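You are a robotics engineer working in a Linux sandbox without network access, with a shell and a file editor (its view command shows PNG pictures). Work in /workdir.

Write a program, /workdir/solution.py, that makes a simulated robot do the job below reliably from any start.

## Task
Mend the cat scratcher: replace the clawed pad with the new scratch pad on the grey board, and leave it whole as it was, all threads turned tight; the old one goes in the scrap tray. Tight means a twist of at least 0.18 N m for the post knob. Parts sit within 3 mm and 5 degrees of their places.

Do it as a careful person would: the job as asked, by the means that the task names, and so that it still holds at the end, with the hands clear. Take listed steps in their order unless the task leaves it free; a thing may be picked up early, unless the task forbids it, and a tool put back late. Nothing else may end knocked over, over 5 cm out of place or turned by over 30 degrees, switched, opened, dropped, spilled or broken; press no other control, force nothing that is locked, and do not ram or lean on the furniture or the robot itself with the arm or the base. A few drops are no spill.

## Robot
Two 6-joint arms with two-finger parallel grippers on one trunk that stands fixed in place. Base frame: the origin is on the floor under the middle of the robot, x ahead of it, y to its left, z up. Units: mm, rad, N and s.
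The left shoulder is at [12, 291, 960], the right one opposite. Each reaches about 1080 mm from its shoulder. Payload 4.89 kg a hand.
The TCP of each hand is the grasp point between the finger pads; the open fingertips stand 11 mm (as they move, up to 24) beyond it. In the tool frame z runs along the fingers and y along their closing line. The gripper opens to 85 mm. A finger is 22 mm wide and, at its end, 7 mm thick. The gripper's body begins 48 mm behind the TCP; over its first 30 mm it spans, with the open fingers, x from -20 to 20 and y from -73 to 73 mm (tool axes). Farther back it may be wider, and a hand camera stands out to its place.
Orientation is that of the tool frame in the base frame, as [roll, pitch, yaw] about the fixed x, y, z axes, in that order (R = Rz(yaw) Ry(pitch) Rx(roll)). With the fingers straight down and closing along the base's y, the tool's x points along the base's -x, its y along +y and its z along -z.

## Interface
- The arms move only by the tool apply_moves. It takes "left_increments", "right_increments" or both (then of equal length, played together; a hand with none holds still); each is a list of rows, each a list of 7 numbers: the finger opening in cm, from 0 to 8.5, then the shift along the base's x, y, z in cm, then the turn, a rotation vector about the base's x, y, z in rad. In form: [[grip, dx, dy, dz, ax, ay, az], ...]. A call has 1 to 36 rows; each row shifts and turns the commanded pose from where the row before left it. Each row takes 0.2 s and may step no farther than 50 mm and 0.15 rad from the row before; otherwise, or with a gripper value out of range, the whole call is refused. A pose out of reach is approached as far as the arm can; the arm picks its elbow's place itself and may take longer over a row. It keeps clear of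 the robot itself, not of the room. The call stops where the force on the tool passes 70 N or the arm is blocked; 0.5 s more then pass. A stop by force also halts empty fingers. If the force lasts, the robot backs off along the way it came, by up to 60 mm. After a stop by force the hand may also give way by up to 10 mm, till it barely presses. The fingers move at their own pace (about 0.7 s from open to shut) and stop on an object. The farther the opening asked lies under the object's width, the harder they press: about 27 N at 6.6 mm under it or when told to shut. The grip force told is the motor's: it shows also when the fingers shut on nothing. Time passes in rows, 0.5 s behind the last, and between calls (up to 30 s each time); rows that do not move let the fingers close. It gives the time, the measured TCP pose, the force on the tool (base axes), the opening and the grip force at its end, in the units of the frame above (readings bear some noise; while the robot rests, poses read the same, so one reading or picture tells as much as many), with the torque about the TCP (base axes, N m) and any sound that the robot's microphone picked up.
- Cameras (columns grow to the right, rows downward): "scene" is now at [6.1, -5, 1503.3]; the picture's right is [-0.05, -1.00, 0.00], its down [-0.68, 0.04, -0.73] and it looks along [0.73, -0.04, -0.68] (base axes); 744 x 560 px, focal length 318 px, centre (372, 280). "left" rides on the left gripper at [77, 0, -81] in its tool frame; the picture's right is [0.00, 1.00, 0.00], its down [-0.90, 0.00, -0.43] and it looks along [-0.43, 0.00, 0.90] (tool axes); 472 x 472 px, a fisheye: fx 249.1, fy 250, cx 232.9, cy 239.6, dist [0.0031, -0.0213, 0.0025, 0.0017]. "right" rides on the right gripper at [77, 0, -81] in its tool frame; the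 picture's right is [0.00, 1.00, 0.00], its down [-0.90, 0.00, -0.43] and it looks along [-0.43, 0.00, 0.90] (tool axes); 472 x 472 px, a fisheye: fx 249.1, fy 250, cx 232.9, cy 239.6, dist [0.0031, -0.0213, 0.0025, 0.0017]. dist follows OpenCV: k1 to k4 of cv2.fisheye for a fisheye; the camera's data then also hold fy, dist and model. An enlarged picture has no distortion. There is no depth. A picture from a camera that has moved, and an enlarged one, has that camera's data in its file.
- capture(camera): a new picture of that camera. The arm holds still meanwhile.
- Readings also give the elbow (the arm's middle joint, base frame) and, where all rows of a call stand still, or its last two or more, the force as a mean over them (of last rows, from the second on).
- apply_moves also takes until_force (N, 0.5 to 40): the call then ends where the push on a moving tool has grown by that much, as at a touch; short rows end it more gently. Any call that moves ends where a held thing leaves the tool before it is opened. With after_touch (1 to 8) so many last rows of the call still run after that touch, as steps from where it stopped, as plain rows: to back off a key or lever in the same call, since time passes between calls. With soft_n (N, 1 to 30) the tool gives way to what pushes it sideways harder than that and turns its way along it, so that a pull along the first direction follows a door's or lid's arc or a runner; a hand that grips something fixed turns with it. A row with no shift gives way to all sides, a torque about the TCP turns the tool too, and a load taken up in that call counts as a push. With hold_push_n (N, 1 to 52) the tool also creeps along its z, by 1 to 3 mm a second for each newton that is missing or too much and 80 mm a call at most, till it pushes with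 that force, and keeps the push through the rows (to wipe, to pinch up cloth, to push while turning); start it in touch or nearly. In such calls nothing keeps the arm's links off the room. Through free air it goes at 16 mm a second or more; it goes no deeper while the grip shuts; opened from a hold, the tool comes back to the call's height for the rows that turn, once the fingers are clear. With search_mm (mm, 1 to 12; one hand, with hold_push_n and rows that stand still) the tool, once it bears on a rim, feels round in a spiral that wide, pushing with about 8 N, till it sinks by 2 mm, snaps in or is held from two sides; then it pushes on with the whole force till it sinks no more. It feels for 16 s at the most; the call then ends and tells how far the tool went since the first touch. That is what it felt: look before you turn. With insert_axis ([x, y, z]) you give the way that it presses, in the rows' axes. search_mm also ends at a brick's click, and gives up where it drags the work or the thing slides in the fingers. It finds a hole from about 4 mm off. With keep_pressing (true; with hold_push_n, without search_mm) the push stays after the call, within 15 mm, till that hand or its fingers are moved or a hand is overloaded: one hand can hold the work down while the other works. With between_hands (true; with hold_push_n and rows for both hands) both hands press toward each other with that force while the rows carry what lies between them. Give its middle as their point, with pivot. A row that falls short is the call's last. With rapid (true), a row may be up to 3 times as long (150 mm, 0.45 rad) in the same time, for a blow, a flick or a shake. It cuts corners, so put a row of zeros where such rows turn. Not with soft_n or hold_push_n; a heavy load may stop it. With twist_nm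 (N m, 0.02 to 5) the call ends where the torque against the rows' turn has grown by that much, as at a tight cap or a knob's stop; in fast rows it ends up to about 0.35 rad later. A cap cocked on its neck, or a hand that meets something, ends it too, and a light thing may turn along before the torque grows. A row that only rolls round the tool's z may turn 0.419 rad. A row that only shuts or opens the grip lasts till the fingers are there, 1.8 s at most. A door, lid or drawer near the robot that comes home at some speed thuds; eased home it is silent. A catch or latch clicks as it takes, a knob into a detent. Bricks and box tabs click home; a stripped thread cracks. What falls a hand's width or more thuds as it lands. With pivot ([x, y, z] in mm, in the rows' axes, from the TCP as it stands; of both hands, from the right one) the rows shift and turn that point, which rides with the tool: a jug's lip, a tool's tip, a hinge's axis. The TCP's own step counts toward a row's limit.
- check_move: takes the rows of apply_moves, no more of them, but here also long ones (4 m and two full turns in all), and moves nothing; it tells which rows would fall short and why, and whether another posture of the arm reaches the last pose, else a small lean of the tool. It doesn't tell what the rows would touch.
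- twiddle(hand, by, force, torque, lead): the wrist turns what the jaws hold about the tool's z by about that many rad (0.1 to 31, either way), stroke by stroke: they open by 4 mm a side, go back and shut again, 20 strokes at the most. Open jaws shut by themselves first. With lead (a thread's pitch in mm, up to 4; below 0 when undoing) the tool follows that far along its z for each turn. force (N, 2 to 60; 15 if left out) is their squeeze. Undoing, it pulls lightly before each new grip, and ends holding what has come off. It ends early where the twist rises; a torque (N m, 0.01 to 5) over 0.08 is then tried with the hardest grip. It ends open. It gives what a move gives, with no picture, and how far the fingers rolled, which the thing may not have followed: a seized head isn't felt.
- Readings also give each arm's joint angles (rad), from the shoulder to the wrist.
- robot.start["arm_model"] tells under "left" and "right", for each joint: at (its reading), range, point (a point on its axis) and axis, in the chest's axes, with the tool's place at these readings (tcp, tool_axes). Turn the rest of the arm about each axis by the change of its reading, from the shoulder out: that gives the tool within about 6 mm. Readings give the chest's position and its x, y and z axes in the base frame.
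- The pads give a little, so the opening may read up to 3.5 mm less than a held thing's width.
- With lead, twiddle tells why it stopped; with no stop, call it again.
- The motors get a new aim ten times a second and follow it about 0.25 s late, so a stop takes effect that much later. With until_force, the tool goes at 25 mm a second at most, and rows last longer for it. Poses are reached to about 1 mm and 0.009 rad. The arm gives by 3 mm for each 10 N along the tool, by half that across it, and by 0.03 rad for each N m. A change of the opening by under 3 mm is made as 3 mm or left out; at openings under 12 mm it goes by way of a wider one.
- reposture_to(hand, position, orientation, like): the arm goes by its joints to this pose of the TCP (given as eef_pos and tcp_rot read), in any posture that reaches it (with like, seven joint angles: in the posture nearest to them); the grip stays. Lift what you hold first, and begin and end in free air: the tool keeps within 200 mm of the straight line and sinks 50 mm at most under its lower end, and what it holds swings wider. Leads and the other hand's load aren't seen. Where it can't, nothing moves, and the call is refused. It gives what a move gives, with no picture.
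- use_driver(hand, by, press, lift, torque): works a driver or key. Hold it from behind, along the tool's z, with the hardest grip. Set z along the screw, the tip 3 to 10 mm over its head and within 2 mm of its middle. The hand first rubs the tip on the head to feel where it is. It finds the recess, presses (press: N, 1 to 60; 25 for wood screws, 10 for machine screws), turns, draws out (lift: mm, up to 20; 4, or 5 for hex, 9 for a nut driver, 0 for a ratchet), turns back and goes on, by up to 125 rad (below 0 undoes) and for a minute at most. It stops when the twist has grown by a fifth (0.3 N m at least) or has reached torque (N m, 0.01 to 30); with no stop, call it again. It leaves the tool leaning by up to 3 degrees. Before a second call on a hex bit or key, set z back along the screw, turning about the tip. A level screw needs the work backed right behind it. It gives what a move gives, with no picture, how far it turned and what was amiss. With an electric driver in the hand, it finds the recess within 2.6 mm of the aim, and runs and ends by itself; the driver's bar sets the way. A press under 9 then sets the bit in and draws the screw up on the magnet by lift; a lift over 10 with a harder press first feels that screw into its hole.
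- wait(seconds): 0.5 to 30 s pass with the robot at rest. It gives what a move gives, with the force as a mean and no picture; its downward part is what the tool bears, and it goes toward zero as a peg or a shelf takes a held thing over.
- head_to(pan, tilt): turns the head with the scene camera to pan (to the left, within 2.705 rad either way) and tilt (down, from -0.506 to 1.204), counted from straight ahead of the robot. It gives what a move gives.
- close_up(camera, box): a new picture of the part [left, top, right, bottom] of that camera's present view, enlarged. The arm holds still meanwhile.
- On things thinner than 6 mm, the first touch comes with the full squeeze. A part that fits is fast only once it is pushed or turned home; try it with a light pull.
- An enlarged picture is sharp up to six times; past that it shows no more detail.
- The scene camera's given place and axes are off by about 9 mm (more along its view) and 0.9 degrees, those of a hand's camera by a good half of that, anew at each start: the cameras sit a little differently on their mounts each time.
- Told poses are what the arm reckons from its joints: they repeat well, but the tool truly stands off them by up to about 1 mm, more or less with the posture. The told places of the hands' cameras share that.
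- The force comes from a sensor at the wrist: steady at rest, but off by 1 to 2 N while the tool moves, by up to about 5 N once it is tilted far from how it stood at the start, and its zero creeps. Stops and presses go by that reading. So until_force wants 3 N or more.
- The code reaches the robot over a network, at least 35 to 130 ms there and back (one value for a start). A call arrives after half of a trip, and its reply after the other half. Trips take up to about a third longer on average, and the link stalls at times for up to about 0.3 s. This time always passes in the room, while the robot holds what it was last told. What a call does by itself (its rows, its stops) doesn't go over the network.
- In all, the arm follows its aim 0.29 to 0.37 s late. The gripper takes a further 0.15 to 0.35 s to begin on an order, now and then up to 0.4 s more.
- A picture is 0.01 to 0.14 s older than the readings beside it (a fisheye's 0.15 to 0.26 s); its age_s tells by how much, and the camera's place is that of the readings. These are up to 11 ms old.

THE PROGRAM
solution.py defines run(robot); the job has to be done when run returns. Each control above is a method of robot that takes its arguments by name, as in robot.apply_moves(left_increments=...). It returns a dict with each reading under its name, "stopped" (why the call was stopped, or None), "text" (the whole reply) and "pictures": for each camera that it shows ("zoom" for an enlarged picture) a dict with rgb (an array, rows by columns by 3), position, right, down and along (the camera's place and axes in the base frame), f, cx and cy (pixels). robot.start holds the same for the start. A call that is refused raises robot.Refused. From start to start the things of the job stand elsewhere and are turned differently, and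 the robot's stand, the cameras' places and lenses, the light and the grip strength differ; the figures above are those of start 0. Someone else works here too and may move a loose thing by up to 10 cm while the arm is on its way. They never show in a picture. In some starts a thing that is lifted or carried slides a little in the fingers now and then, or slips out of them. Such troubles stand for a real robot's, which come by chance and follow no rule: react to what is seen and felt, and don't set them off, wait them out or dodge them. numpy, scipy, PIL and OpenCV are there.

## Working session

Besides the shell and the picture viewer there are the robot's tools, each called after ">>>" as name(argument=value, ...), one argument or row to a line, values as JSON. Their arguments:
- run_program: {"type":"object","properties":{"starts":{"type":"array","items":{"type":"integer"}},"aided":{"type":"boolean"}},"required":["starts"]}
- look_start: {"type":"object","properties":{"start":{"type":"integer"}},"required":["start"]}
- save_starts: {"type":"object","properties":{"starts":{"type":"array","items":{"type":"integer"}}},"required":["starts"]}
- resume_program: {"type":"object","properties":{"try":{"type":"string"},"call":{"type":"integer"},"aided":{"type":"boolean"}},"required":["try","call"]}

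Start 0 reads:
time: 0.0
left_eef_pos: [455.3, 131.1, 1185.8]
left_tcp_rot: [-3.142, -0.002, -3.14]
left_ft_force: [0.3, -0.2, -0.1]
left_moment: [0.02, 0.04, 0.0]
left_grip_width: 85.1
left_gripper_force: 0.2
left_joint angles: [0.354, -0.044, 0.0, 1.503, 1.459, 1.569, 0.356]
left_elbow: [40.0, 420.0, 1384.9]
right_eef_pos: [567.2, -229.7, 1126.6]
right_tcp_rot: [3.141, 0.0, -3.142]
right_ft_force: [0.1, 0.0, 0.0]
right_moment: [0.01, 0.02, 0.0]
right_grip_width: 85.1
right_gripper_force: 0.1
right_joint angles: [0.108, 0.079, 0.0, 1.531, 1.609, 1.571, 0.108]
right_elbow: [91.9, -408.8, 1384.0]
chest position: [0.1, -0.0, 960.2]
chest axes: [[1.0, 0.0, 0.0], [0.0, 1.0, 0.0], [0.0, 0.0, 1.0]]
head pan, tilt: [-0.054, 0.749]
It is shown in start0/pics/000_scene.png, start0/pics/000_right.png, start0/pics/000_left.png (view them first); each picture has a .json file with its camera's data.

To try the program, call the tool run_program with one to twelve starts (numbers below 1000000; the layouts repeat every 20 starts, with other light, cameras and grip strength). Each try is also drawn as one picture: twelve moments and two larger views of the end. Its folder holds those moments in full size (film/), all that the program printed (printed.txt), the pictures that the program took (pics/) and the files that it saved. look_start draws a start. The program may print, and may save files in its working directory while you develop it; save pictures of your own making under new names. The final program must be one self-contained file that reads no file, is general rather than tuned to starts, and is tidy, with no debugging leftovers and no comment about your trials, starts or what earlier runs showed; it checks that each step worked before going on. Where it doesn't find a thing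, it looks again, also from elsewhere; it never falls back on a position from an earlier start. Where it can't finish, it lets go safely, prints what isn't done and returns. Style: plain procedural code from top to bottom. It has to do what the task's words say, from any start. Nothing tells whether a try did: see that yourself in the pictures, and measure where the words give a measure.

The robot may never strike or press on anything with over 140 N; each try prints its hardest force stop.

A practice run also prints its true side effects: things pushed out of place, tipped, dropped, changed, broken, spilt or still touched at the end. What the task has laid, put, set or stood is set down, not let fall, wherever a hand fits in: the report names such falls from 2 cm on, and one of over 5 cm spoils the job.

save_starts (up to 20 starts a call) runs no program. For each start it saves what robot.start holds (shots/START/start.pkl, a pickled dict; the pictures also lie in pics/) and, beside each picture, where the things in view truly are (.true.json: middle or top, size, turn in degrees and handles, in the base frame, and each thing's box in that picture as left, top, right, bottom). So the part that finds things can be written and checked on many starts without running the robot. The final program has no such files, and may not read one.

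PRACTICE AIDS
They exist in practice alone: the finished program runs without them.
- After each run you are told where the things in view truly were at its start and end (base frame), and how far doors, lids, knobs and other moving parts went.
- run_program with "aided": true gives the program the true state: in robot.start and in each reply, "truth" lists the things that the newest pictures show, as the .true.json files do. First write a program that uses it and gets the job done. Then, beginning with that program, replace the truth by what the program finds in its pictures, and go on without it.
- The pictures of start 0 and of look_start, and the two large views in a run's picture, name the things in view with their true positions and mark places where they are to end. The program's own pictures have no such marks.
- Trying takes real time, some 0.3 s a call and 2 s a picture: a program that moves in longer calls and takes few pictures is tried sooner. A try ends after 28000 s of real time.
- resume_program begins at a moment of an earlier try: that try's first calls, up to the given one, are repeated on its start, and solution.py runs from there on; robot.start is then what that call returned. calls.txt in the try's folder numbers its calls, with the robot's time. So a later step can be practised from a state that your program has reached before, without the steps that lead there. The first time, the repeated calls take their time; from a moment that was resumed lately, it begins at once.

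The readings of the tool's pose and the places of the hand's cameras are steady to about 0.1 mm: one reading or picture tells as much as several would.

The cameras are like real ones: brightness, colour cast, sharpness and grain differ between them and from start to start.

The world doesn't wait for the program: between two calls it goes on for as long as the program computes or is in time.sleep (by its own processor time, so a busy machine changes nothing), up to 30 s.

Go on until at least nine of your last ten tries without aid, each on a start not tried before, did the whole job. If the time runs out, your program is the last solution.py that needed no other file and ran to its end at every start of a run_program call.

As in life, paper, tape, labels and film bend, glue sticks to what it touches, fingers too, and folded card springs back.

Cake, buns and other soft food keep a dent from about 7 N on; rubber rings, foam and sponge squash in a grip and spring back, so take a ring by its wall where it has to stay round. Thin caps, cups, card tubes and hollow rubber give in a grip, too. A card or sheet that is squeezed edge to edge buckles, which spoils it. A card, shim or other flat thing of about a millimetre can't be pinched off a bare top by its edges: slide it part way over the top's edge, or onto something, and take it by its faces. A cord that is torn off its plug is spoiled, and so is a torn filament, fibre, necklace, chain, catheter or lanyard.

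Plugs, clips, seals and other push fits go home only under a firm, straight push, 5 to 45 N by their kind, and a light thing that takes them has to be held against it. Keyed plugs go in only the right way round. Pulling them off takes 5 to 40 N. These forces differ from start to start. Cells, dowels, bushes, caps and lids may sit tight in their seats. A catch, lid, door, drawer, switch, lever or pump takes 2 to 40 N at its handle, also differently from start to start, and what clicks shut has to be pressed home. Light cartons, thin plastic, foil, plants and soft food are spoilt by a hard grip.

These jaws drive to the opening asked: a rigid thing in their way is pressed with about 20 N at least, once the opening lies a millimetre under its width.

```bash
cd /workdir; ls -laR . | head -50; cat start0/pics/*.json; nproc; python3 -V
```

```text
.:
total 16
drwxr-xr-x  4 agent agent 4096 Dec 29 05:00 .
drwxr-xr-x 22 root  root  4096 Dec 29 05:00 ..
drwxr-xr-x  2 agent agent 4096 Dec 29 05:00 pics
drwxr-xr-x  3 agent agent 4096 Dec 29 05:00 start0

./pics:
total 8
drwxr-xr-x 2 agent agent 4096 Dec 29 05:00 .
drwxr-xr-x 4 agent agent 4096 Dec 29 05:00 ..

./start0:
total 12
drwxr-xr-x 3 agent agent 4096 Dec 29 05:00 .
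drwxr-xr-x 4 agent agent 4096 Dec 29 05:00 ..
drwxr-xr-x 2 agent agent 4096 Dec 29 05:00 pics

./start0/pics:
total 1292
drwxr-xr-x 2 agent agent   4096 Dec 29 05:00 .
drwxr-xr-x 3 agent agent   4096 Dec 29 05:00 ..
-rw-r--r-- 1 agent agent    269 Jan  1  1970 000_left.json
-rw-r--r-- 1 agent agent 327030 Jan  1  1970 000_left.png
-rw-r--r-- 1 agent agent    270 Jan  1  1970 000_right.json
-rw-r--r-- 1 agent agent 308893 Jan  1  1970 000_right.png
-rw-r--r-- 1 agent agent    192 Jan  1  1970 000_scene.json
-rw-r--r-- 1 agent agent 660563 Jan  1  1970 000_scene.png
{"position": [379.5, 131.1, 1266.9], "right": [-0.0032, 1.0, -0.0003], "down": [0.9031, 0.003, 0.4294], "along": [0.4294, 0.0011, -0.9031], "f": 249.1, "cx": 232.9, "cy": 239.6, "fy": 250.0, "dist": [0.0031, -0.0213, 0.0025, 0.0017], "model": "fisheye", "age_s": 0.257}{"position": [490.7, -229.8, 1208.6], "right": [-0.0016, 1.0, 0.0007], "down": [0.9026, 0.0011, 0.4305], "along": [0.4305, 0.0013, -0.9026], "f": 249.1, "cx": 232.9, "cy": 239.6, "fy": 250.0, "dist": [0.0031, -0.0213, 0.0025, 0.0017], "model": "fisheye", "age_s": 0.209}{"position": [6.1, -5.0, 1503.3], "right": [-0.0544, -0.9985, 0.0], "down": [-0.6802, 0.037, -0.7321], "along": [0.731, -0.0398, -0.6812], "f": 317.5, "cx": 372.0, "cy": 280.0, "age_s": 0.042}2
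Python 3.13.15
```

View /workdir/start0/pics/000_scene.png

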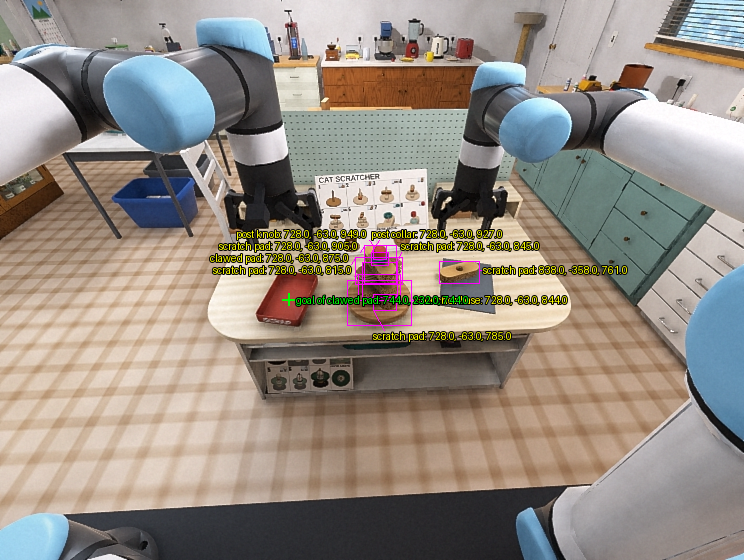

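View /workdir/start0/pics/000_right.png

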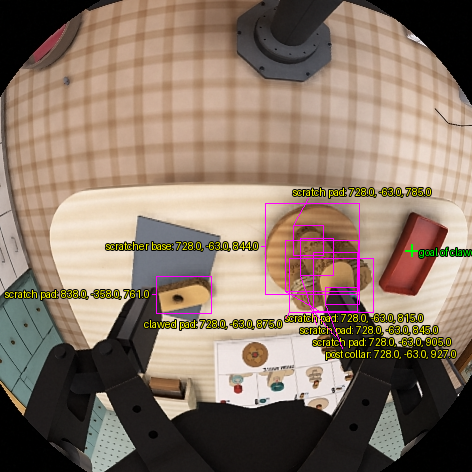

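View /workdir/start0/pics/000_left.png

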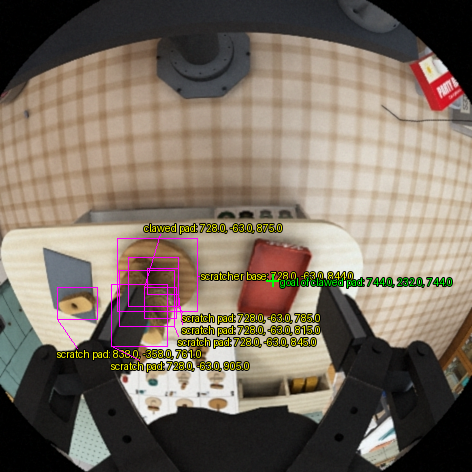

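>>> save_starts(
  starts=[0,1,2,3,4,5,6,7,8,9,10,11,12,13,14,15,16,17,18,19],
)

```text
shots/0: start.pkl, pics/000_scene.true.json, pics/000_right.true.json, pics/000_left.true.json
shots/1: start.pkl, pics/000_scene.true.json, pics/000_right.true.json, pics/000_left.true.json
shots/2: start.pkl, pics/000_scene.true.json, pics/000_right.true.json, pics/000_left.true.json
shots/3: start.pkl, pics/000_scene.true.json, pics/000_right.true.json, pics/000_left.true.json
shots/4: start.pkl, pics/000_scene.true.json, pics/000_right.true.json, pics/000_left.true.json
shots/5: start.pkl, pics/000_scene.true.json, pics/000_right.true.json, pics/000_left.true.json
shots/6: start.pkl, pics/000_scene.true.json, pics/000_right.true.json, pics/000_left.true.json
shots/7: start.pkl, pics/000_scene.true.json, pics/000_right.true.json, pics/000_left.true.json
shots/8: start.pkl, pics/000_scene.true.json, pics/000_right.true.json, pics/000_left.true.json
shots/9: start.pkl, pics/000_scene.true.json, pics/000_right.true.json, pics/000_left.true.json
shots/10: start.pkl, pics/000_scene.true.json, pics/000_right.true.json, pics/000_left.true.json
shots/11: start.pkl, pics/000_scene.true.json, pics/000_right.true.json, pics/000_left.true.json
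shots/12: start.pkl, pics/000_scene.true.json, pics/000_right.true.json, pics/000_left.true.json
shots/13: start.pkl, pics/000_scene.true.json, pics/000_right.true.json, pics/000_left.true.json
shots/14: start.pkl, pics/000_scene.true.json, pics/000_right.true.json, pics/000_left.true.json
shots/15: start.pkl, pics/000_scene.true.json, pics/000_right.true.json, pics/000_left.true.json
shots/16: start.pkl, pics/000_scene.true.json, pics/000_right.true.json, pics/000_left.true.json
shots/17: start.pkl, pics/000_scene.true.json, pics/000_right.true.json, pics/000_left.true.json
shots/18: start.pkl, pics/000_scene.true.json, pics/000_right.true.json, pics/000_left.true.json
shots/19: start.pkl, pics/000_scene.true.json, pics/000_right.true.json, pics/000_left.true.json
```

```bash
cd /workdir; ls -R shots/0; cat shots/0/pics/000_scene.true.json; echo; python3 -c "
import pickle
s=pickle.load(open('shots/0/start.pkl','rb'))
for k,v in s.items():
    if k=='pictures':
        for c,p in v.items(): print(c,{a:(b if a!='rgb' else b.shape) for a,b in p.items()})
    else: print(k,repr(v))
"
```

```text
shots/0:
pics
start.pkl

shots/0/pics:
000_left.json
000_left.png
000_left.true.json
000_right.json
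000_right.png
000_right.true.json
000_scene.json
000_scene.png
000_scene.true.json
{"time_s": 0.0, "things": [{"name": "scratcher base", "centre": [728.0, -63.0, 844.0], "size": [210.0, 210.0, 209.0], "yaw": -88.0, "tilt": 0, "foot_top_z": [740.0, 948.0], "box": [347, 280, 411, 325]}, {"name": "scratch pad", "centre": [728.0, -63.0, 785.0], "size": [150.0, 54.0, 30.0], "yaw": -148.0, "tilt": 0, "foot_top_z": [770.0, 800.0], "box": [373, 294, 396, 310]}, {"name": "scratch pad", "centre": [728.0, -63.0, 815.0], "size": [150.0, 54.0, 30.0], "yaw": -58.0, "tilt": 0, "foot_top_z": [800.0, 830.0], "box": [358, 274, 400, 300]}, {"name": "scratch pad", "centre": [728.0, -63.0, 845.0], "size": [150.0, 54.0, 30.0], "yaw": -148.0, "tilt": 0, "foot_top_z": [830.0, 860.0], "box": [362, 262, 397, 297]}, {"name": "scratch pad", "centre": [838.0, -358.0, 761.0], "size": [150.0, 54.0, 30.0], "yaw": -72.0, "tilt": 0, "foot_top_z": [746.0, 776.0], "box": [439, 261, 479, 283]}, {"name": "scratch pad", "centre": [728.0, -63.0, 905.0], "size": [150.0, 54.0, 30.0], "yaw": -158.0, "tilt": 0, "foot_top_z": [890.0, 920.0], "box": [364, 245, 396, 283]}, {"name": "post collar", "centre": [728.0, -63.0, 927.0], "size": [52.0, 52.0, 14.0], "yaw": -88.0, "tilt": 0, "foot_top_z": [920.0, 934.0], "box": [371, 252, 388, 265]}, {"name": "post knob", "centre": [728.0, -63.0, 949.0], "size": [38.0, 38.0, 31.0], "yaw": -88.0, "tilt": 0, "foot_top_z": [934.0, 965.0], "box": [373, 245, 386, 259]}, {"name": "clawed pad", "centre": [728.0, -63.0, 875.0], "size": [150.0, 54.0, 30.0], "yaw": -68.0, "tilt": 0, "foot_top_z": [860.0, 890.0], "box": [355, 257, 402, 284]}, {"name": "scrap", "top": [744.0, 232.0, 744.0], "size": [134.0, 204.0], "yaw": -102.0}]}
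stopped None
text 'time: 0.0\nleft_eef_pos: [455.3, 131.1, 1185.8]\nleft_tcp_rot: [-3.142, -0.002, -3.14]\nleft_ft_force: [0.3, -0.2, -0.1]\nleft_moment: [0.02, 0.04, 0.0]\nleft_grip_width: 85.1\nleft_gripper_force: 0.2\nleft_joint angles: [0.354, -0.044, 0.0, 1.503, 1.459, 1.569, 0.356]\nleft_elbow: [40.0, 420.0, 1384.9]\nright_eef_pos: [567.2, -229.7, 1126.6]\nright_tcp_rot: [3.141, 0.0, -3.142]\nright_ft_force: [0.1, 0.0, 0.0]\nright_moment: [0.01, 0.02, 0.0]\nright_grip_width: 85.1\nright_gripper_force: 0.1\nright_joint angles: [0.108, 0.079, 0.0, 1.531, 1.609, 1.571, 0.108]\nright_elbow: [91.9, -408.8, 1384.0]\nchest position: [0.1, -0.0, 960.2]\nchest axes: [[1.0, 0.0, 0.0], [0.0, 1.0, 0.0], [0.0, 0.0, 1.0]]\nhead pan, tilt: [-0.054, 0.749]'
time 0.0
left_eef_pos [455.3, 131.1, 1185.8]
left_tcp_rot [-3.142, -0.002, -3.14]
left_ft_force [0.3, -0.2, -0.1]
left_moment [0.02, 0.04, 0.0]
left_grip_width 85.1
left_gripper_force 0.2
left_joint angles [0.354, -0.044, 0.0, 1.503, 1.459, 1.569, 0.356]
left_elbow [40.0, 420.0, 1384.9]
right_eef_pos [567.2, -229.7, 1126.6]
right_tcp_rot [3.141, 0.0, -3.142]
right_ft_force [0.1, 0.0, 0.0]
right_moment [0.01, 0.02, 0.0]
right_grip_width 85.1
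right_gripper_force 0.1
right_joint angles [0.108, 0.079, 0.0, 1.531, 1.609, 1.571, 0.108]
right_elbow [91.9, -408.8, 1384.0]
chest position [0.1, -0.0, 960.2]
chest axes [[1.0, 0.0, 0.0], [0.0, 1.0, 0.0], [0.0, 0.0, 1.0]]
head pan, tilt [-0.054, 0.749]
scene {'position': array([   6.1,   -5. , 1503.3]), 'right': array([-0.0544, -0.9985,  0.    ]), 'down': array([-0.6802,  0.037 , -0.7321]), 'along': array([ 0.731 , -0.0398, -0.6812]), 'f': 317.5, 'cx': 372.0, 'cy': 280.0, 'age_s': 0.042, 'rgb': (560, 744, 3)}
right {'position': array([ 490.7, -229.8, 1208.6]), 'right': array([-1.6e-03,  1.0e+00,  7.0e-04]), 'down': array([0.9026, 0.0011, 0.4305]), 'along': array([ 0.4305,  0.0013, -0.9026]), 'f': 249.1, 'cx': 232.9, 'cy': 239.6, 'fy': 250.0, 'dist': array([ 0.0031, -0.0213,  0.0025,  0.0017]), 'model': 'fisheye', 'age_s': 0.209, 'rgb': (472, 472, 3)}
left {'position': array([ 379.5,  131.1, 1266.9]), 'right': array([-3.2e-03,  1.0e+00, -3.0e-04]), 'down': array([0.9031, 0.003 , 0.4294]), 'along': array([ 0.4294,  0.0011, -0.9031]), 'f': 249.1, 'cx': 232.9, 'cy': 239.6, 'fy': 250.0, 'dist': array([ 0.0031, -0.0213,  0.0025,  0.0017]), 'model': 'fisheye', 'age_s': 0.257, 'rgb': (472, 472, 3)}
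arm_model {'left': {'at': [0.35343, -0.04311, 0.00017, 1.50325, 1.45927, 1.56957, 0.35535], 'range': [[-2.96706, 2.96706], [-1.65806, 1.95477], [0.0, 0.0], [0.03491, 2.86234], [-1.15192, 4.76475], [-2.96706, 2.96706], [-3.05433, 3.05433]], 'point': [[60.0, 420.0, 0.0], [12.2, 290.5, 0.0], [12.2, 290.5, 0.0], [40.4, 419.8, 424.6], [405.9, 284.9, 467.9], [361.9, 165.8, 467.9], [455.6, 131.1, 367.8]], 'axis': [[0.0, 0.0, -1.0], [0.3461, 0.9382, 0.0], [0.0, 0.0, 0.0], [0.3461, 0.9382, 0.0], [-0.3461, -0.9382, 0.0], [0.9382, -0.3461, -0.0009], [0.0013, 0.0008, 1.0]], 'slides': [False, False, False, False, False, False, False], 'tcp': [455.5, 131.0, 225.8], 'tool_axes': [[-1.0, -0.002, 0.0013], [-0.002, 1.0, -0.0008], [-0.0013, -0.0008, -1.0]]}, 'right': {'at': [0.10873, 0.07784, 0.0, 1.53153, 1.60972, 1.57045, 0.10873], 'range': [[-2.96706, 2.96706], [-1.65806, 1.95477], [0.0, 0.0], [0.03491, 2.86234], [-1.15192, 4.76475], [-2.96706, 2.96706], [-3.05433, 3.05433]], 'point': [[60.0, -420.0, 0.0], [45.0, -282.8, 0.0], [45.0, -282.8, 0.0], [92.1, -409.5, 423.7], [481.5, -367.0, 408.6], [467.7, -240.7, 408.6], [567.2, -229.8, 308.6]], 'axis': [[0.0, 0.0, 1.0], [-0.1085, 0.9941, 0.0], [0.0, 0.0, 0.0], [-0.1085, 0.9941, 0.0], [0.1085, -0.9941, 0.0], [-0.9941, -0.1085, -0.0002], [0.0002, 0.0005, -1.0]], 'slides': [False, False, False, False, False, False, False], 'tcp': [567.2, -229.8, 166.6], 'tool_axes': [[-1.0, 0.0, -0.0002], [0.0, 1.0, 0.0005], [0.0002, 0.0005, -1.0]]}}
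```

View /workdir/shots/0/pics/000_scene.png

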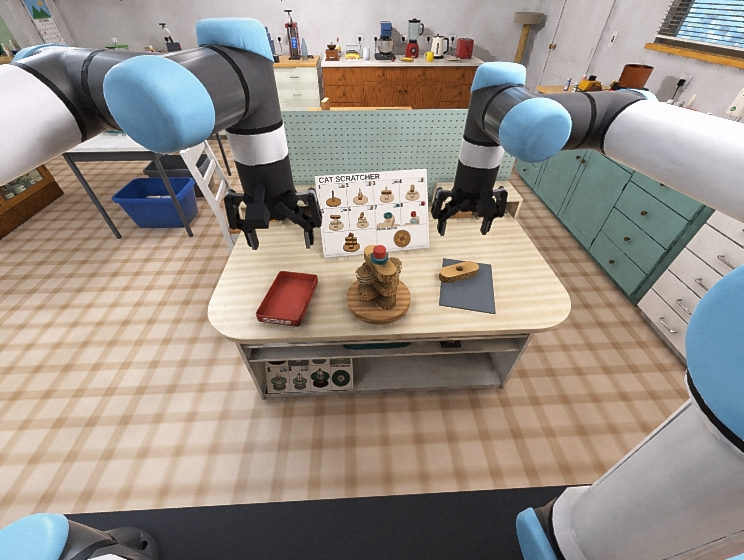

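```bash
cd /workdir; python3 -c "
import json,pickle
for s in range(20):
    st=pickle.load(open(f'shots/{s}/start.pkl','rb'))
    print('---',s, st['left_eef_pos'],st['right_eef_pos'],st['head pan, tilt'],st['chest position'], st['pictures']['scene']['position'], st['pictures']['scene']['f'])
    seen={}
    for c in ['scene','left','right']:
        for t in json.load(open(f'shots/{s}/pics/000_{c}.true.json'))['things']:
            k=(t['name'],tuple(t.get('centre',t.get('top'))))
            seen[k]=t
    for k,t in sorted(seen.items(),key=lambda kv:kv[0][1][2]):
        print('  ',t['name'],k[1],t['size'],t['yaw'],t.get('foot_top_z'))
"
```

```text
--- 0 [455.3, 131.1, 1185.8] [567.2, -229.7, 1126.6] [-0.054, 0.749] [0.1, -0.0, 960.2] [   6.1   -5.  1503.3] 317.5
   scrap (744.0, 232.0, 744.0) [134.0, 204.0] -102.0 None
   scratch pad (838.0, -358.0, 761.0) [150.0, 54.0, 30.0] -72.0 [746.0, 776.0]
   scratch pad (728.0, -63.0, 785.0) [150.0, 54.0, 30.0] -148.0 [770.0, 800.0]
   scratch pad (728.0, -63.0, 815.0) [150.0, 54.0, 30.0] -58.0 [800.0, 830.0]
   scratcher base (728.0, -63.0, 844.0) [210.0, 210.0, 209.0] -88.0 [740.0, 948.0]
   scratch pad (728.0, -63.0, 845.0) [150.0, 54.0, 30.0] -148.0 [830.0, 860.0]
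   clawed pad (728.0, -63.0, 875.0) [150.0, 54.0, 30.0] -68.0 [860.0, 890.0]
   scratch pad (728.0, -63.0, 905.0) [150.0, 54.0, 30.0] -158.0 [890.0, 920.0]
   post collar (728.0, -63.0, 927.0) [52.0, 52.0, 14.0] -88.0 [920.0, 934.0]
   post knob (728.0, -63.0, 949.0) [38.0, 38.0, 31.0] -88.0 [934.0, 965.0]
--- 1 [499.8, 253.6, 1128.8] [521.7, -204.7, 1179.2] [0.033, 0.539] [-0.1, -0.1, 960.1] [  15.     3.5 1523.6] 349.9
   scrap (822.0, 335.0, 744.0) [134.0, 204.0] -55.0 None
   scratch pad (832.0, -317.0, 761.0) [150.0, 54.0, 30.0] -66.0 [746.0, 776.0]
   scratch pad (831.0, 51.0, 785.0) [150.0, 54.0, 30.0] -138.0 [770.0, 800.0]
   scratch pad (831.0, 51.0, 815.0) [150.0, 54.0, 30.0] -48.0 [800.0, 830.0]
   scratcher base (831.0, 51.0, 844.0) [210.0, 210.0, 209.0] -78.0 [740.0, 948.0]
   scratch pad (831.0, 51.0, 845.0) [150.0, 54.0, 30.0] -138.0 [830.0, 860.0]
   clawed pad (831.0, 51.0, 875.0) [150.0, 54.0, 30.0] -58.0 [860.0, 890.0]
   scratch pad (831.0, 51.0, 905.0) [150.0, 54.0, 30.0] -148.0 [890.0, 920.0]
   post collar (831.0, 51.0, 927.0) [52.0, 52.0, 14.0] -78.0 [920.0, 934.0]
   post knob (831.0, 51.0, 949.0) [38.0, 38.0, 31.0] -78.0 [934.0, 965.0]
--- 2 [581.8, 327.7, 1150.6] [455.4, -133.0, 1185.2] [0.038, 0.737] [-0.0, -0.0, 960.1] [   6.9    3.6 1504.4] 356.4
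   scrap (828.0, 316.0, 744.0) [134.0, 204.0] -112.0 None
   scratch pad (783.0, -283.0, 761.0) [150.0, 54.0, 30.0] 179.0 [746.0, 776.0]
   scratch pad (737.0, 68.0, 785.0) [150.0, 54.0, 30.0] -163.0 [770.0, 800.0]
   scratch pad (737.0, 68.0, 815.0) [150.0, 54.0, 30.0] -73.0 [800.0, 830.0]
   scratcher base (737.0, 68.0, 844.0) [210.0, 210.0, 209.0] -103.0 [740.0, 948.0]
   scratch pad (737.0, 68.0, 845.0) [150.0, 54.0, 30.0] -163.0 [830.0, 860.0]
   clawed pad (737.0, 68.0, 875.0) [150.0, 54.0, 30.0] -83.0 [860.0, 890.0]
   scratch pad (737.0, 68.0, 905.0) [150.0, 54.0, 30.0] -173.0 [890.0, 920.0]
   post collar (737.0, 68.0, 927.0) [52.0, 52.0, 14.0] -103.0 [920.0, 934.0]
   post knob (737.0, 68.0, 949.0) [38.0, 38.0, 31.0] -103.0 [934.0, 965.0]
--- 3 [461.7, 108.3, 1161.2] [593.3, -381.4, 1157.6] [-0.105, 0.709] [-0.1, 0.0, 960.0] [   7.8   -9.9 1507. ] 281.1
   scrap (840.0, 189.0, 744.0) [134.0, 204.0] -80.0 None
   scratch pad (788.0, -384.0, 761.0) [150.0, 54.0, 30.0] -35.0 [746.0, 776.0]
   scratch pad (791.0, -93.0, 785.0) [150.0, 54.0, 30.0] -159.0 [770.0, 800.0]
   scratch pad (791.0, -93.0, 815.0) [150.0, 54.0, 30.0] -69.0 [800.0, 830.0]
   scratcher base (791.0, -93.0, 844.0) [210.0, 210.0, 209.0] -99.0 [740.0, 948.0]
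   scratch pad (791.0, -93.0, 845.0) [150.0, 54.0, 30.0] -159.0 [830.0, 860.0]
   clawed pad (791.0, -93.0, 875.0) [150.0, 54.0, 30.0] -79.0 [860.0, 890.0]
   scratch pad (791.0, -93.0, 905.0) [150.0, 54.0, 30.0] -169.0 [890.0, 920.0]
   post collar (791.0, -93.0, 927.0) [52.0, 52.0, 14.0] -99.0 [920.0, 934.0]
   post knob (791.0, -93.0, 949.0) [38.0, 38.0, 31.0] -99.0 [934.0, 965.0]
--- 4 [650.7, 265.8, 1092.3] [517.1, -216.8, 1178.6] [-0.024, 0.726] [0.1, -0.1, 959.9] [   7.4   -2.3 1505.5] 328.5
   scrap (789.0, 291.0, 744.0) [134.0, 204.0] -77.0 None
   scrap tray (789.0, 291.0, 757.0) [140.0, 210.0, 35.0] -77.0 [740.0, 775.0]
   scratch pad (672.0, -302.0, 761.0) [150.0, 54.0, 30.0] 35.0 [746.0, 776.0]
   scratch pad (765.0, 42.0, 785.0) [150.0, 54.0, 30.0] -175.0 [770.0, 800.0]
   scratch pad (765.0, 42.0, 815.0) [150.0, 54.0, 30.0] -85.0 [800.0, 830.0]
   scratcher base (765.0, 42.0, 844.0) [210.0, 210.0, 209.0] -115.0 [740.0, 948.0]
   scratch pad (765.0, 42.0, 845.0) [150.0, 54.0, 30.0] -175.0 [830.0, 860.0]
   clawed pad (765.0, 42.0, 875.0) [150.0, 54.0, 30.0] -95.0 [860.0, 890.0]
   scratch pad (765.0, 42.0, 905.0) [150.0, 54.0, 30.0] 175.0 [890.0, 920.0]
   post collar (765.0, 42.0, 927.0) [52.0, 52.0, 14.0] -115.0 [920.0, 934.0]
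   post knob (765.0, 42.0, 949.0) [38.0, 38.0, 31.0] -115.0 [934.0, 965.0]
--- 5 [536.1, 163.7, 1161.9] [614.4, -284.6, 1093.5] [-0.045, 0.696] [-0.1, 0.0, 959.9] [   8.8   -4.3 1508.3] 334.5
   grey board (799.0, -381.0, 743.0) [180.0, 250.0, 6.0] -80.0 [740.0, 746.0]
   scrap (825.0, 287.0, 744.0) [134.0, 204.0] -125.0 None
   scratch pad (731.0, -379.0, 761.0) [150.0, 54.0, 30.0] -135.0 [746.0, 776.0]
   scratch pad (839.0, -136.0, 785.0) [150.0, 54.0, 30.0] -147.0 [770.0, 800.0]
   scratch pad (839.0, -136.0, 815.0) [150.0, 54.0, 30.0] -57.0 [800.0, 830.0]
   scratcher base (839.0, -136.0, 844.0) [210.0, 210.0, 209.0] -87.0 [740.0, 948.0]
   scratch pad (839.0, -136.0, 845.0) [150.0, 54.0, 30.0] -147.0 [830.0, 860.0]
   clawed pad (839.0, -136.0, 875.0) [150.0, 54.0, 30.0] -67.0 [860.0, 890.0]
   scratch pad (839.0, -136.0, 905.0) [150.0, 54.0, 30.0] -157.0 [890.0, 920.0]
   post collar (839.0, -136.0, 927.0) [52.0, 52.0, 14.0] -87.0 [920.0, 934.0]
   post knob (839.0, -136.0, 949.0) [38.0, 38.0, 31.0] -87.0 [934.0, 965.0]
--- 6 [528.2, 188.3, 1197.5] [537.0, -324.7, 1132.6] [-0.003, 0.733] [-0.0, -0.0, 960.0] [ 7.1000e+00 -4.0000e-01  1.5048e+03] 341.3
   scrap (725.0, 252.0, 744.0) [134.0, 204.0] -87.0 None
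   scratch pad (781.0, -371.0, 761.0) [150.0, 54.0, 30.0] -150.0 [746.0, 776.0]
   scratch pad (778.0, -50.0, 785.0) [150.0, 54.0, 30.0] -127.0 [770.0, 800.0]
   scratch pad (778.0, -50.0, 815.0) [150.0, 54.0, 30.0] -37.0 [800.0, 830.0]
   scratcher base (778.0, -50.0, 844.0) [210.0, 210.0, 209.0] -67.0 [740.0, 948.0]
   scratch pad (778.0, -50.0, 845.0) [150.0, 54.0, 30.0] -127.0 [830.0, 860.0]
   clawed pad (778.0, -50.0, 875.0) [150.0, 54.0, 30.0] -47.0 [860.0, 890.0]
   scratch pad (778.0, -50.0, 905.0) [150.0, 54.0, 30.0] -137.0 [890.0, 920.0]
   post collar (778.0, -50.0, 927.0) [52.0, 52.0, 14.0] -67.0 [920.0, 934.0]
   post knob (778.0, -50.0, 949.0) [38.0, 38.0, 31.0] -67.0 [934.0, 965.0]
--- 7 [536.2, 164.2, 1155.0] [579.0, -245.7, 1173.6] [0.049, 0.572] [0.1, 0.1, 960.0] [  13.9    4.8 1520.3] 341.7
   scrap (797.0, 218.0, 744.0) [134.0, 204.0] -80.0 None
   scratch pad (865.0, -353.0, 761.0) [150.0, 54.0, 30.0] -132.0 [746.0, 776.0]
   scratch pad (806.0, -33.0, 785.0) [150.0, 54.0, 30.0] -173.0 [770.0, 800.0]
   scratch pad (806.0, -33.0, 815.0) [150.0, 54.0, 30.0] -83.0 [800.0, 830.0]
   scratcher base (806.0, -33.0, 844.0) [210.0, 210.0, 209.0] -113.0 [740.0, 948.0]
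   scratch pad (806.0, -33.0, 845.0) [150.0, 54.0, 30.0] -173.0 [830.0, 860.0]
   clawed pad (806.0, -33.0, 875.0) [150.0, 54.0, 30.0] -93.0 [860.0, 890.0]
   scratch pad (806.0, -33.0, 905.0) [150.0, 54.0, 30.0] 177.0 [890.0, 920.0]
   post collar (806.0, -33.0, 927.0) [52.0, 52.0, 14.0] -113.0 [920.0, 934.0]
   post knob (806.0, -33.0, 949.0) [38.0, 38.0, 31.0] -113.0 [934.0, 965.0]
--- 8 [518.0, 215.0, 1166.5] [505.8, -241.6, 1140.3] [0.024, 0.742] [-0.1, -0.1, 960.1] [   6.7    2.3 1504.1] 301.6
   scrap (770.0, 328.0, 744.0) [134.0, 204.0] -89.0 None
   scratch pad (676.0, -289.0, 761.0) [150.0, 54.0, 30.0] 111.0 [746.0, 776.0]
   scratch pad (747.0, -11.0, 785.0) [150.0, 54.0, 30.0] -106.0 [770.0, 800.0]
   scratch pad (747.0, -11.0, 815.0) [150.0, 54.0, 30.0] -16.0 [800.0, 830.0]
   scratcher base (747.0, -11.0, 844.0) [210.0, 210.0, 209.0] -46.0 [740.0, 948.0]
   scratch pad (747.0, -11.0, 845.0) [150.0, 54.0, 30.0] -106.0 [830.0, 860.0]
   clawed pad (747.0, -11.0, 875.0) [150.0, 54.0, 30.0] -26.0 [860.0, 890.0]
   scratch pad (747.0, -11.0, 905.0) [150.0, 54.0, 30.0] -116.0 [890.0, 920.0]
   post collar (747.0, -11.0, 927.0) [52.0, 52.0, 14.0] -46.0 [920.0, 934.0]
   post knob (747.0, -11.0, 949.0) [38.0, 38.0, 31.0] -46.0 [934.0, 965.0]
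--- 9 [568.9, 205.9, 1114.5] [569.1, -236.0, 1165.7] [-0.084, 0.714] [-0.1, -0.1, 960.0] [   7.7   -7.9 1506.6] 373.3
   scrap (819.0, 283.0, 744.0) [134.0, 204.0] -70.0 None
   scrap tray (819.0, 283.0, 757.0) [140.0, 210.0, 35.0] -70.0 [740.0, 775.0]
   scratch pad (767.0, -378.0, 761.0) [150.0, 54.0, 30.0] 88.0 [746.0, 776.0]
   scratch pad (796.0, -74.0, 785.0) [150.0, 54.0, 30.0] -179.0 [770.0, 800.0]
   scratch pad (796.0, -74.0, 815.0) [150.0, 54.0, 30.0] -89.0 [800.0, 830.0]
   scratcher base (796.0, -74.0, 844.0) [210.0, 210.0, 209.0] -119.0 [740.0, 948.0]
   scratch pad (796.0, -74.0, 845.0) [150.0, 54.0, 30.0] -179.0 [830.0, 860.0]
   clawed pad (796.0, -74.0, 875.0) [150.0, 54.0, 30.0] -99.0 [860.0, 890.0]
   scratch pad (796.0, -74.0, 905.0) [150.0, 54.0, 30.0] 171.0 [890.0, 920.0]
   post collar (796.0, -74.0, 927.0) [52.0, 52.0, 14.0] -119.0 [920.0, 934.0]
   post knob (796.0, -74.0, 949.0) [38.0, 38.0, 31.0] -119.0 [934.0, 965.0]
--- 10 [533.4, 172.1, 1123.4] [502.9, -249.2, 1142.7] [0.049, 0.565] [-0.0, 0.0, 959.9] [  14.     4.9 1521. ] 300.9
   scrap (780.0, 244.0, 744.0) [134.0, 204.0] -93.0 None
   scratch pad (832.0, -305.0, 761.0) [150.0, 54.0, 30.0] 1.0 [746.0, 776.0]
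   scratch pad (712.0, -51.0, 785.0) [150.0, 54.0, 30.0] -134.0 [770.0, 800.0]
   scratch pad (712.0, -51.0, 815.0) [150.0, 54.0, 30.0] -44.0 [800.0, 830.0]
   scratcher base (712.0, -51.0, 844.0) [210.0, 210.0, 209.0] -74.0 [740.0, 948.0]
   scratch pad (712.0, -51.0, 845.0) [150.0, 54.0, 30.0] -134.0 [830.0, 860.0]
   clawed pad (712.0, -51.0, 875.0) [150.0, 54.0, 30.0] -54.0 [860.0, 890.0]
   scratch pad (712.0, -51.0, 905.0) [150.0, 54.0, 30.0] -144.0 [890.0, 920.0]
   post collar (712.0, -51.0, 927.0) [52.0, 52.0, 14.0] -74.0 [920.0, 934.0]
   post knob (712.0, -51.0, 949.0) [38.0, 38.0, 31.0] -74.0 [934.0, 965.0]
--- 11 [554.3, 337.8, 1162.4] [516.7, -217.5, 1108.8] [-0.009, 0.738] [-0.1, 0.0, 960.1] [ 6.9000e+00 -8.0000e-01  1.5043e+03] 386.9
   scrap (834.0, 339.0, 744.0) [134.0, 204.0] -60.0 None
   scratch pad (797.0, -292.0, 761.0) [150.0, 54.0, 30.0] -144.0 [746.0, 776.0]
   scratch pad (831.0, 54.0, 785.0) [150.0, 54.0, 30.0] -163.0 [770.0, 800.0]
   scratch pad (831.0, 54.0, 815.0) [150.0, 54.0, 30.0] -73.0 [800.0, 830.0]
   scratcher base (831.0, 54.0, 844.0) [210.0, 210.0, 209.0] -103.0 [740.0, 948.0]
   scratch pad (831.0, 54.0, 845.0) [150.0, 54.0, 30.0] -163.0 [830.0, 860.0]
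   clawed pad (831.0, 54.0, 875.0) [150.0, 54.0, 30.0] -83.0 [860.0, 890.0]
   scratch pad (831.0, 54.0, 905.0) [150.0, 54.0, 30.0] -173.0 [890.0, 920.0]
   post collar (831.0, 54.0, 927.0) [52.0, 52.0, 14.0] -103.0 [920.0, 934.0]
   post knob (831.0, 54.0, 949.0) [38.0, 38.0, 31.0] -103.0 [934.0, 965.0]
--- 12 [569.4, 250.3, 1130.6] [589.5, -212.3, 1103.1] [-0.087, 0.607] [-0.1, -0.2, 959.9] [  12.3   -8.7 1516.9] 351.0
   grey board (774.0, -301.0, 743.0) [180.0, 250.0, 6.0] -83.0 [740.0, 746.0]
   scrap (724.0, 329.0, 744.0) [134.0, 204.0] -97.0 None
   scrap tray (724.0, 329.0, 757.0) [140.0, 210.0, 35.0] -97.0 [740.0, 775.0]
   scratch pad (737.0, -324.0, 761.0) [150.0, 54.0, 30.0] -128.0 [746.0, 776.0]
   scratch pad (726.0, 1.0, 785.0) [150.0, 54.0, 30.0] -111.0 [770.0, 800.0]
   scratch pad (726.0, 1.0, 815.0) [150.0, 54.0, 30.0] -21.0 [800.0, 830.0]
   scratcher base (726.0, 1.0, 844.0) [210.0, 210.0, 209.0] -51.0 [740.0, 948.0]
   scratch pad (726.0, 1.0, 845.0) [150.0, 54.0, 30.0] -111.0 [830.0, 860.0]
   clawed pad (726.0, 1.0, 875.0) [150.0, 54.0, 30.0] -31.0 [860.0, 890.0]
   scratch pad (726.0, 1.0, 905.0) [150.0, 54.0, 30.0] -121.0 [890.0, 920.0]
   post collar (726.0, 1.0, 927.0) [52.0, 52.0, 14.0] -51.0 [920.0, 934.0]
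   post knob (726.0, 1.0, 949.0) [38.0, 38.0, 31.0] -51.0 [934.0, 965.0]
--- 13 [637.3, 302.4, 1120.6] [530.6, -180.7, 1099.5] [0.056, 0.775] [-0.1, -0.0, 960.0] [   4.7    5.1 1500.8] 345.4
   grey board (784.0, -238.0, 743.0) [180.0, 250.0, 6.0] -86.0 [740.0, 746.0]
   scrap (763.0, 310.0, 744.0) [134.0, 204.0] -69.0 None
   scrap tray (763.0, 310.0, 757.0) [140.0, 210.0, 35.0] -69.0 [740.0, 775.0]
   scratch pad (810.0, -249.0, 761.0) [150.0, 54.0, 30.0] -18.0 [746.0, 776.0]
   scratch pad (774.0, 64.0, 785.0) [150.0, 54.0, 30.0] -138.0 [770.0, 800.0]
   scratch pad (774.0, 64.0, 815.0) [150.0, 54.0, 30.0] -48.0 [800.0, 830.0]
   scratcher base (774.0, 64.0, 844.0) [210.0, 210.0, 209.0] -78.0 [740.0, 948.0]
   scratch pad (774.0, 64.0, 845.0) [150.0, 54.0, 30.0] -138.0 [830.0, 860.0]
   clawed pad (774.0, 64.0, 875.0) [150.0, 54.0, 30.0] -58.0 [860.0, 890.0]
   scratch pad (774.0, 64.0, 905.0) [150.0, 54.0, 30.0] -148.0 [890.0, 920.0]
   post collar (774.0, 64.0, 927.0) [52.0, 52.0, 14.0] -78.0 [920.0, 934.0]
   post knob (774.0, 64.0, 949.0) [38.0, 38.0, 31.0] -78.0 [934.0, 965.0]
--- 14 [530.3, 182.4, 1186.3] [496.7, -260.8, 1160.1] [-0.017, 0.611] [0.1, 0.2, 959.8] [  12.5   -1.7 1516.4] 305.9
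   scrap (791.0, 334.0, 744.0) [134.0, 204.0] -90.0 None
   scratch pad (813.0, -301.0, 761.0) [150.0, 54.0, 30.0] -111.0 [746.0, 776.0]
   scratch pad (820.0, -21.0, 785.0) [150.0, 54.0, 30.0] -162.0 [770.0, 800.0]
   scratch pad (820.0, -21.0, 815.0) [150.0, 54.0, 30.0] -72.0 [800.0, 830.0]
   scratcher base (820.0, -21.0, 844.0) [210.0, 210.0, 209.0] -102.0 [740.0, 948.0]
   scratch pad (820.0, -21.0, 845.0) [150.0, 54.0, 30.0] -162.0 [830.0, 860.0]
   clawed pad (820.0, -21.0, 875.0) [150.0, 54.0, 30.0] -82.0 [860.0, 890.0]
   scratch pad (820.0, -21.0, 905.0) [150.0, 54.0, 30.0] -172.0 [890.0, 920.0]
   post collar (820.0, -21.0, 927.0) [52.0, 52.0, 14.0] -102.0 [920.0, 934.0]
   post knob (820.0, -21.0, 949.0) [38.0, 38.0, 31.0] -102.0 [934.0, 965.0]
--- 15 [525.4, 195.8, 1134.9] [560.1, -257.9, 1109.8] [0.066, 0.581] [-0.1, -0.2, 960.2] [  13.5    6.6 1519.5] 303.5
   grey board (802.0, -320.0, 743.0) [180.0, 250.0, 6.0] -91.0 [740.0, 746.0]
   scrap (735.0, 330.0, 744.0) [134.0, 204.0] -73.0 None
   scratch pad (697.0, -304.0, 761.0) [150.0, 54.0, 30.0] -69.0 [746.0, 776.0]
   scratch pad (705.0, 11.0, 785.0) [150.0, 54.0, 30.0] -171.0 [770.0, 800.0]
   scratch pad (705.0, 11.0, 815.0) [150.0, 54.0, 30.0] -81.0 [800.0, 830.0]
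   scratcher base (705.0, 11.0, 844.0) [210.0, 210.0, 209.0] -111.0 [740.0, 948.0]
   scratch pad (705.0, 11.0, 845.0) [150.0, 54.0, 30.0] -171.0 [830.0, 860.0]
   clawed pad (705.0, 11.0, 875.0) [150.0, 54.0, 30.0] -91.0 [860.0, 890.0]
   scratch pad (705.0, 11.0, 905.0) [150.0, 54.0, 30.0] 179.0 [890.0, 920.0]
   post collar (705.0, 11.0, 927.0) [52.0, 52.0, 14.0] -111.0 [920.0, 934.0]
   post knob (705.0, 11.0, 949.0) [38.0, 38.0, 31.0] -111.0 [934.0, 965.0]
--- 16 [504.1, 245.5, 1096.0] [564.5, -234.4, 1178.8] [0.105, 0.733] [-0.1, 0.1, 960.1] [   6.6    9.7 1504.7] 290.0
   scrap (787.0, 329.0, 744.0) [134.0, 204.0] -114.0 None
   scratch pad (780.0, -274.0, 761.0) [150.0, 54.0, 30.0] -9.0 [746.0, 776.0]
   scratch pad (765.0, 17.0, 785.0) [150.0, 54.0, 30.0] -174.0 [770.0, 800.0]
   scratch pad (765.0, 17.0, 815.0) [150.0, 54.0, 30.0] -84.0 [800.0, 830.0]
   scratcher base (765.0, 17.0, 844.0) [210.0, 210.0, 209.0] -114.0 [740.0, 948.0]
   scratch pad (765.0, 17.0, 845.0) [150.0, 54.0, 30.0] -174.0 [830.0, 860.0]
   clawed pad (765.0, 17.0, 875.0) [150.0, 54.0, 30.0] -94.0 [860.0, 890.0]
   scratch pad (765.0, 17.0, 905.0) [150.0, 54.0, 30.0] 176.0 [890.0, 920.0]
   post collar (765.0, 17.0, 927.0) [52.0, 52.0, 14.0] -114.0 [920.0, 934.0]
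   post knob (765.0, 17.0, 949.0) [38.0, 38.0, 31.0] -114.0 [934.0, 965.0]
--- 17 [515.4, 221.0, 1092.7] [535.2, -167.0, 1109.5] [-0.045, 0.721] [-0.0, -0.0, 960.0] [   7.7   -4.2 1506. ] 361.3
   scrap (739.0, 321.0, 744.0) [134.0, 204.0] -94.0 None
   scrap tray (739.0, 321.0, 757.0) [140.0, 210.0, 35.0] -94.0 [740.0, 775.0]
   scratch pad (673.0, -278.0, 761.0) [150.0, 54.0, 30.0] 172.0 [740.0, 782.0]
   scratch pad (774.0, -3.0, 785.0) [150.0, 54.0, 30.0] -132.0 [770.0, 800.0]
   scratch pad (774.0, -3.0, 815.0) [150.0, 54.0, 30.0] -42.0 [800.0, 830.0]
   scratcher base (774.0, -3.0, 844.0) [210.0, 210.0, 209.0] -72.0 [740.0, 948.0]
   scratch pad (774.0, -3.0, 845.0) [150.0, 54.0, 30.0] -132.0 [830.0, 860.0]
   clawed pad (774.0, -3.0, 875.0) [150.0, 54.0, 30.0] -52.0 [860.0, 890.0]
   scratch pad (774.0, -3.0, 905.0) [150.0, 54.0, 30.0] -142.0 [890.0, 920.0]
   post collar (774.0, -3.0, 927.0) [52.0, 52.0, 14.0] -72.0 [920.0, 934.0]
   post knob (774.0, -3.0, 949.0) [38.0, 38.0, 31.0] -72.0 [934.0, 965.0]
--- 18 [517.9, 215.4, 1122.6] [519.1, -210.3, 1095.3] [0.098, 0.534] [0.0, -0.1, 960.1] [  14.7    9.8 1524.1] 281.3
   grey board (749.0, -213.0, 743.0) [180.0, 250.0, 6.0] -90.0 [740.0, 746.0]
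   scrap (768.0, 357.0, 744.0) [134.0, 204.0] -83.0 None
   scratch pad (756.0, -239.0, 761.0) [150.0, 54.0, 30.0] 103.0 [746.0, 776.0]
   scratch pad (766.0, 74.0, 785.0) [150.0, 54.0, 30.0] -126.0 [770.0, 800.0]
   scratch pad (766.0, 74.0, 815.0) [150.0, 54.0, 30.0] -36.0 [800.0, 830.0]
   scratcher base (766.0, 74.0, 844.0) [210.0, 210.0, 209.0] -66.0 [740.0, 948.0]
   scratch pad (766.0, 74.0, 845.0) [150.0, 54.0, 30.0] -126.0 [830.0, 860.0]
   clawed pad (766.0, 74.0, 875.0) [150.0, 54.0, 30.0] -46.0 [860.0, 890.0]
   scratch pad (766.0, 74.0, 905.0) [150.0, 54.0, 30.0] -136.0 [890.0, 920.0]
   post collar (766.0, 74.0, 927.0) [52.0, 52.0, 14.0] -66.0 [920.0, 934.0]
   post knob (766.0, 74.0, 949.0) [38.0, 38.0, 31.0] -66.0 [934.0, 965.0]
--- 19 [605.6, 276.3, 1127.2] [530.5, -180.1, 1146.5] [-0.028, 0.59] [0.2, 0.2, 960.1] [  13.3   -2.8 1518.6] 342.6
   scrap (807.0, 291.0, 744.0) [134.0, 204.0] -103.0 None
   scrap tray (807.0, 291.0, 757.0) [140.0, 210.0, 35.0] -103.0 [740.0, 775.0]
   scratch pad (763.0, -283.0, 761.0) [150.0, 54.0, 30.0] 151.0 [746.0, 776.0]
   scratch pad (766.0, -19.0, 785.0) [150.0, 54.0, 30.0] -106.0 [770.0, 800.0]
   scratch pad (766.0, -19.0, 815.0) [150.0, 54.0, 30.0] -16.0 [800.0, 830.0]
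   scratcher base (766.0, -19.0, 844.0) [210.0, 210.0, 209.0] -46.0 [740.0, 948.0]
   scratch pad (766.0, -19.0, 845.0) [150.0, 54.0, 30.0] -106.0 [830.0, 860.0]
   clawed pad (766.0, -19.0, 875.0) [150.0, 54.0, 30.0] -26.0 [860.0, 890.0]
   scratch pad (766.0, -19.0, 905.0) [150.0, 54.0, 30.0] -116.0 [890.0, 920.0]
   post collar (766.0, -19.0, 927.0) [52.0, 52.0, 14.0] -46.0 [920.0, 934.0]
   post knob (766.0, -19.0, 949.0) [38.0, 38.0, 31.0] -46.0 [934.0, 965.0]
```

```bash
cd /workdir; mkdir -p v; python3 -c "
from PIL import Image
for g in range(5):
    im=Image.new('RGB',(1488,1120))
    for i in range(4):
        im.paste(Image.open(f'shots/{g*4+i}/pics/000_scene.png'),((i%2)*744,(i//2)*560))
    im.save(f'v/scenes{g}.png')
"
```

```text
(no output)
```

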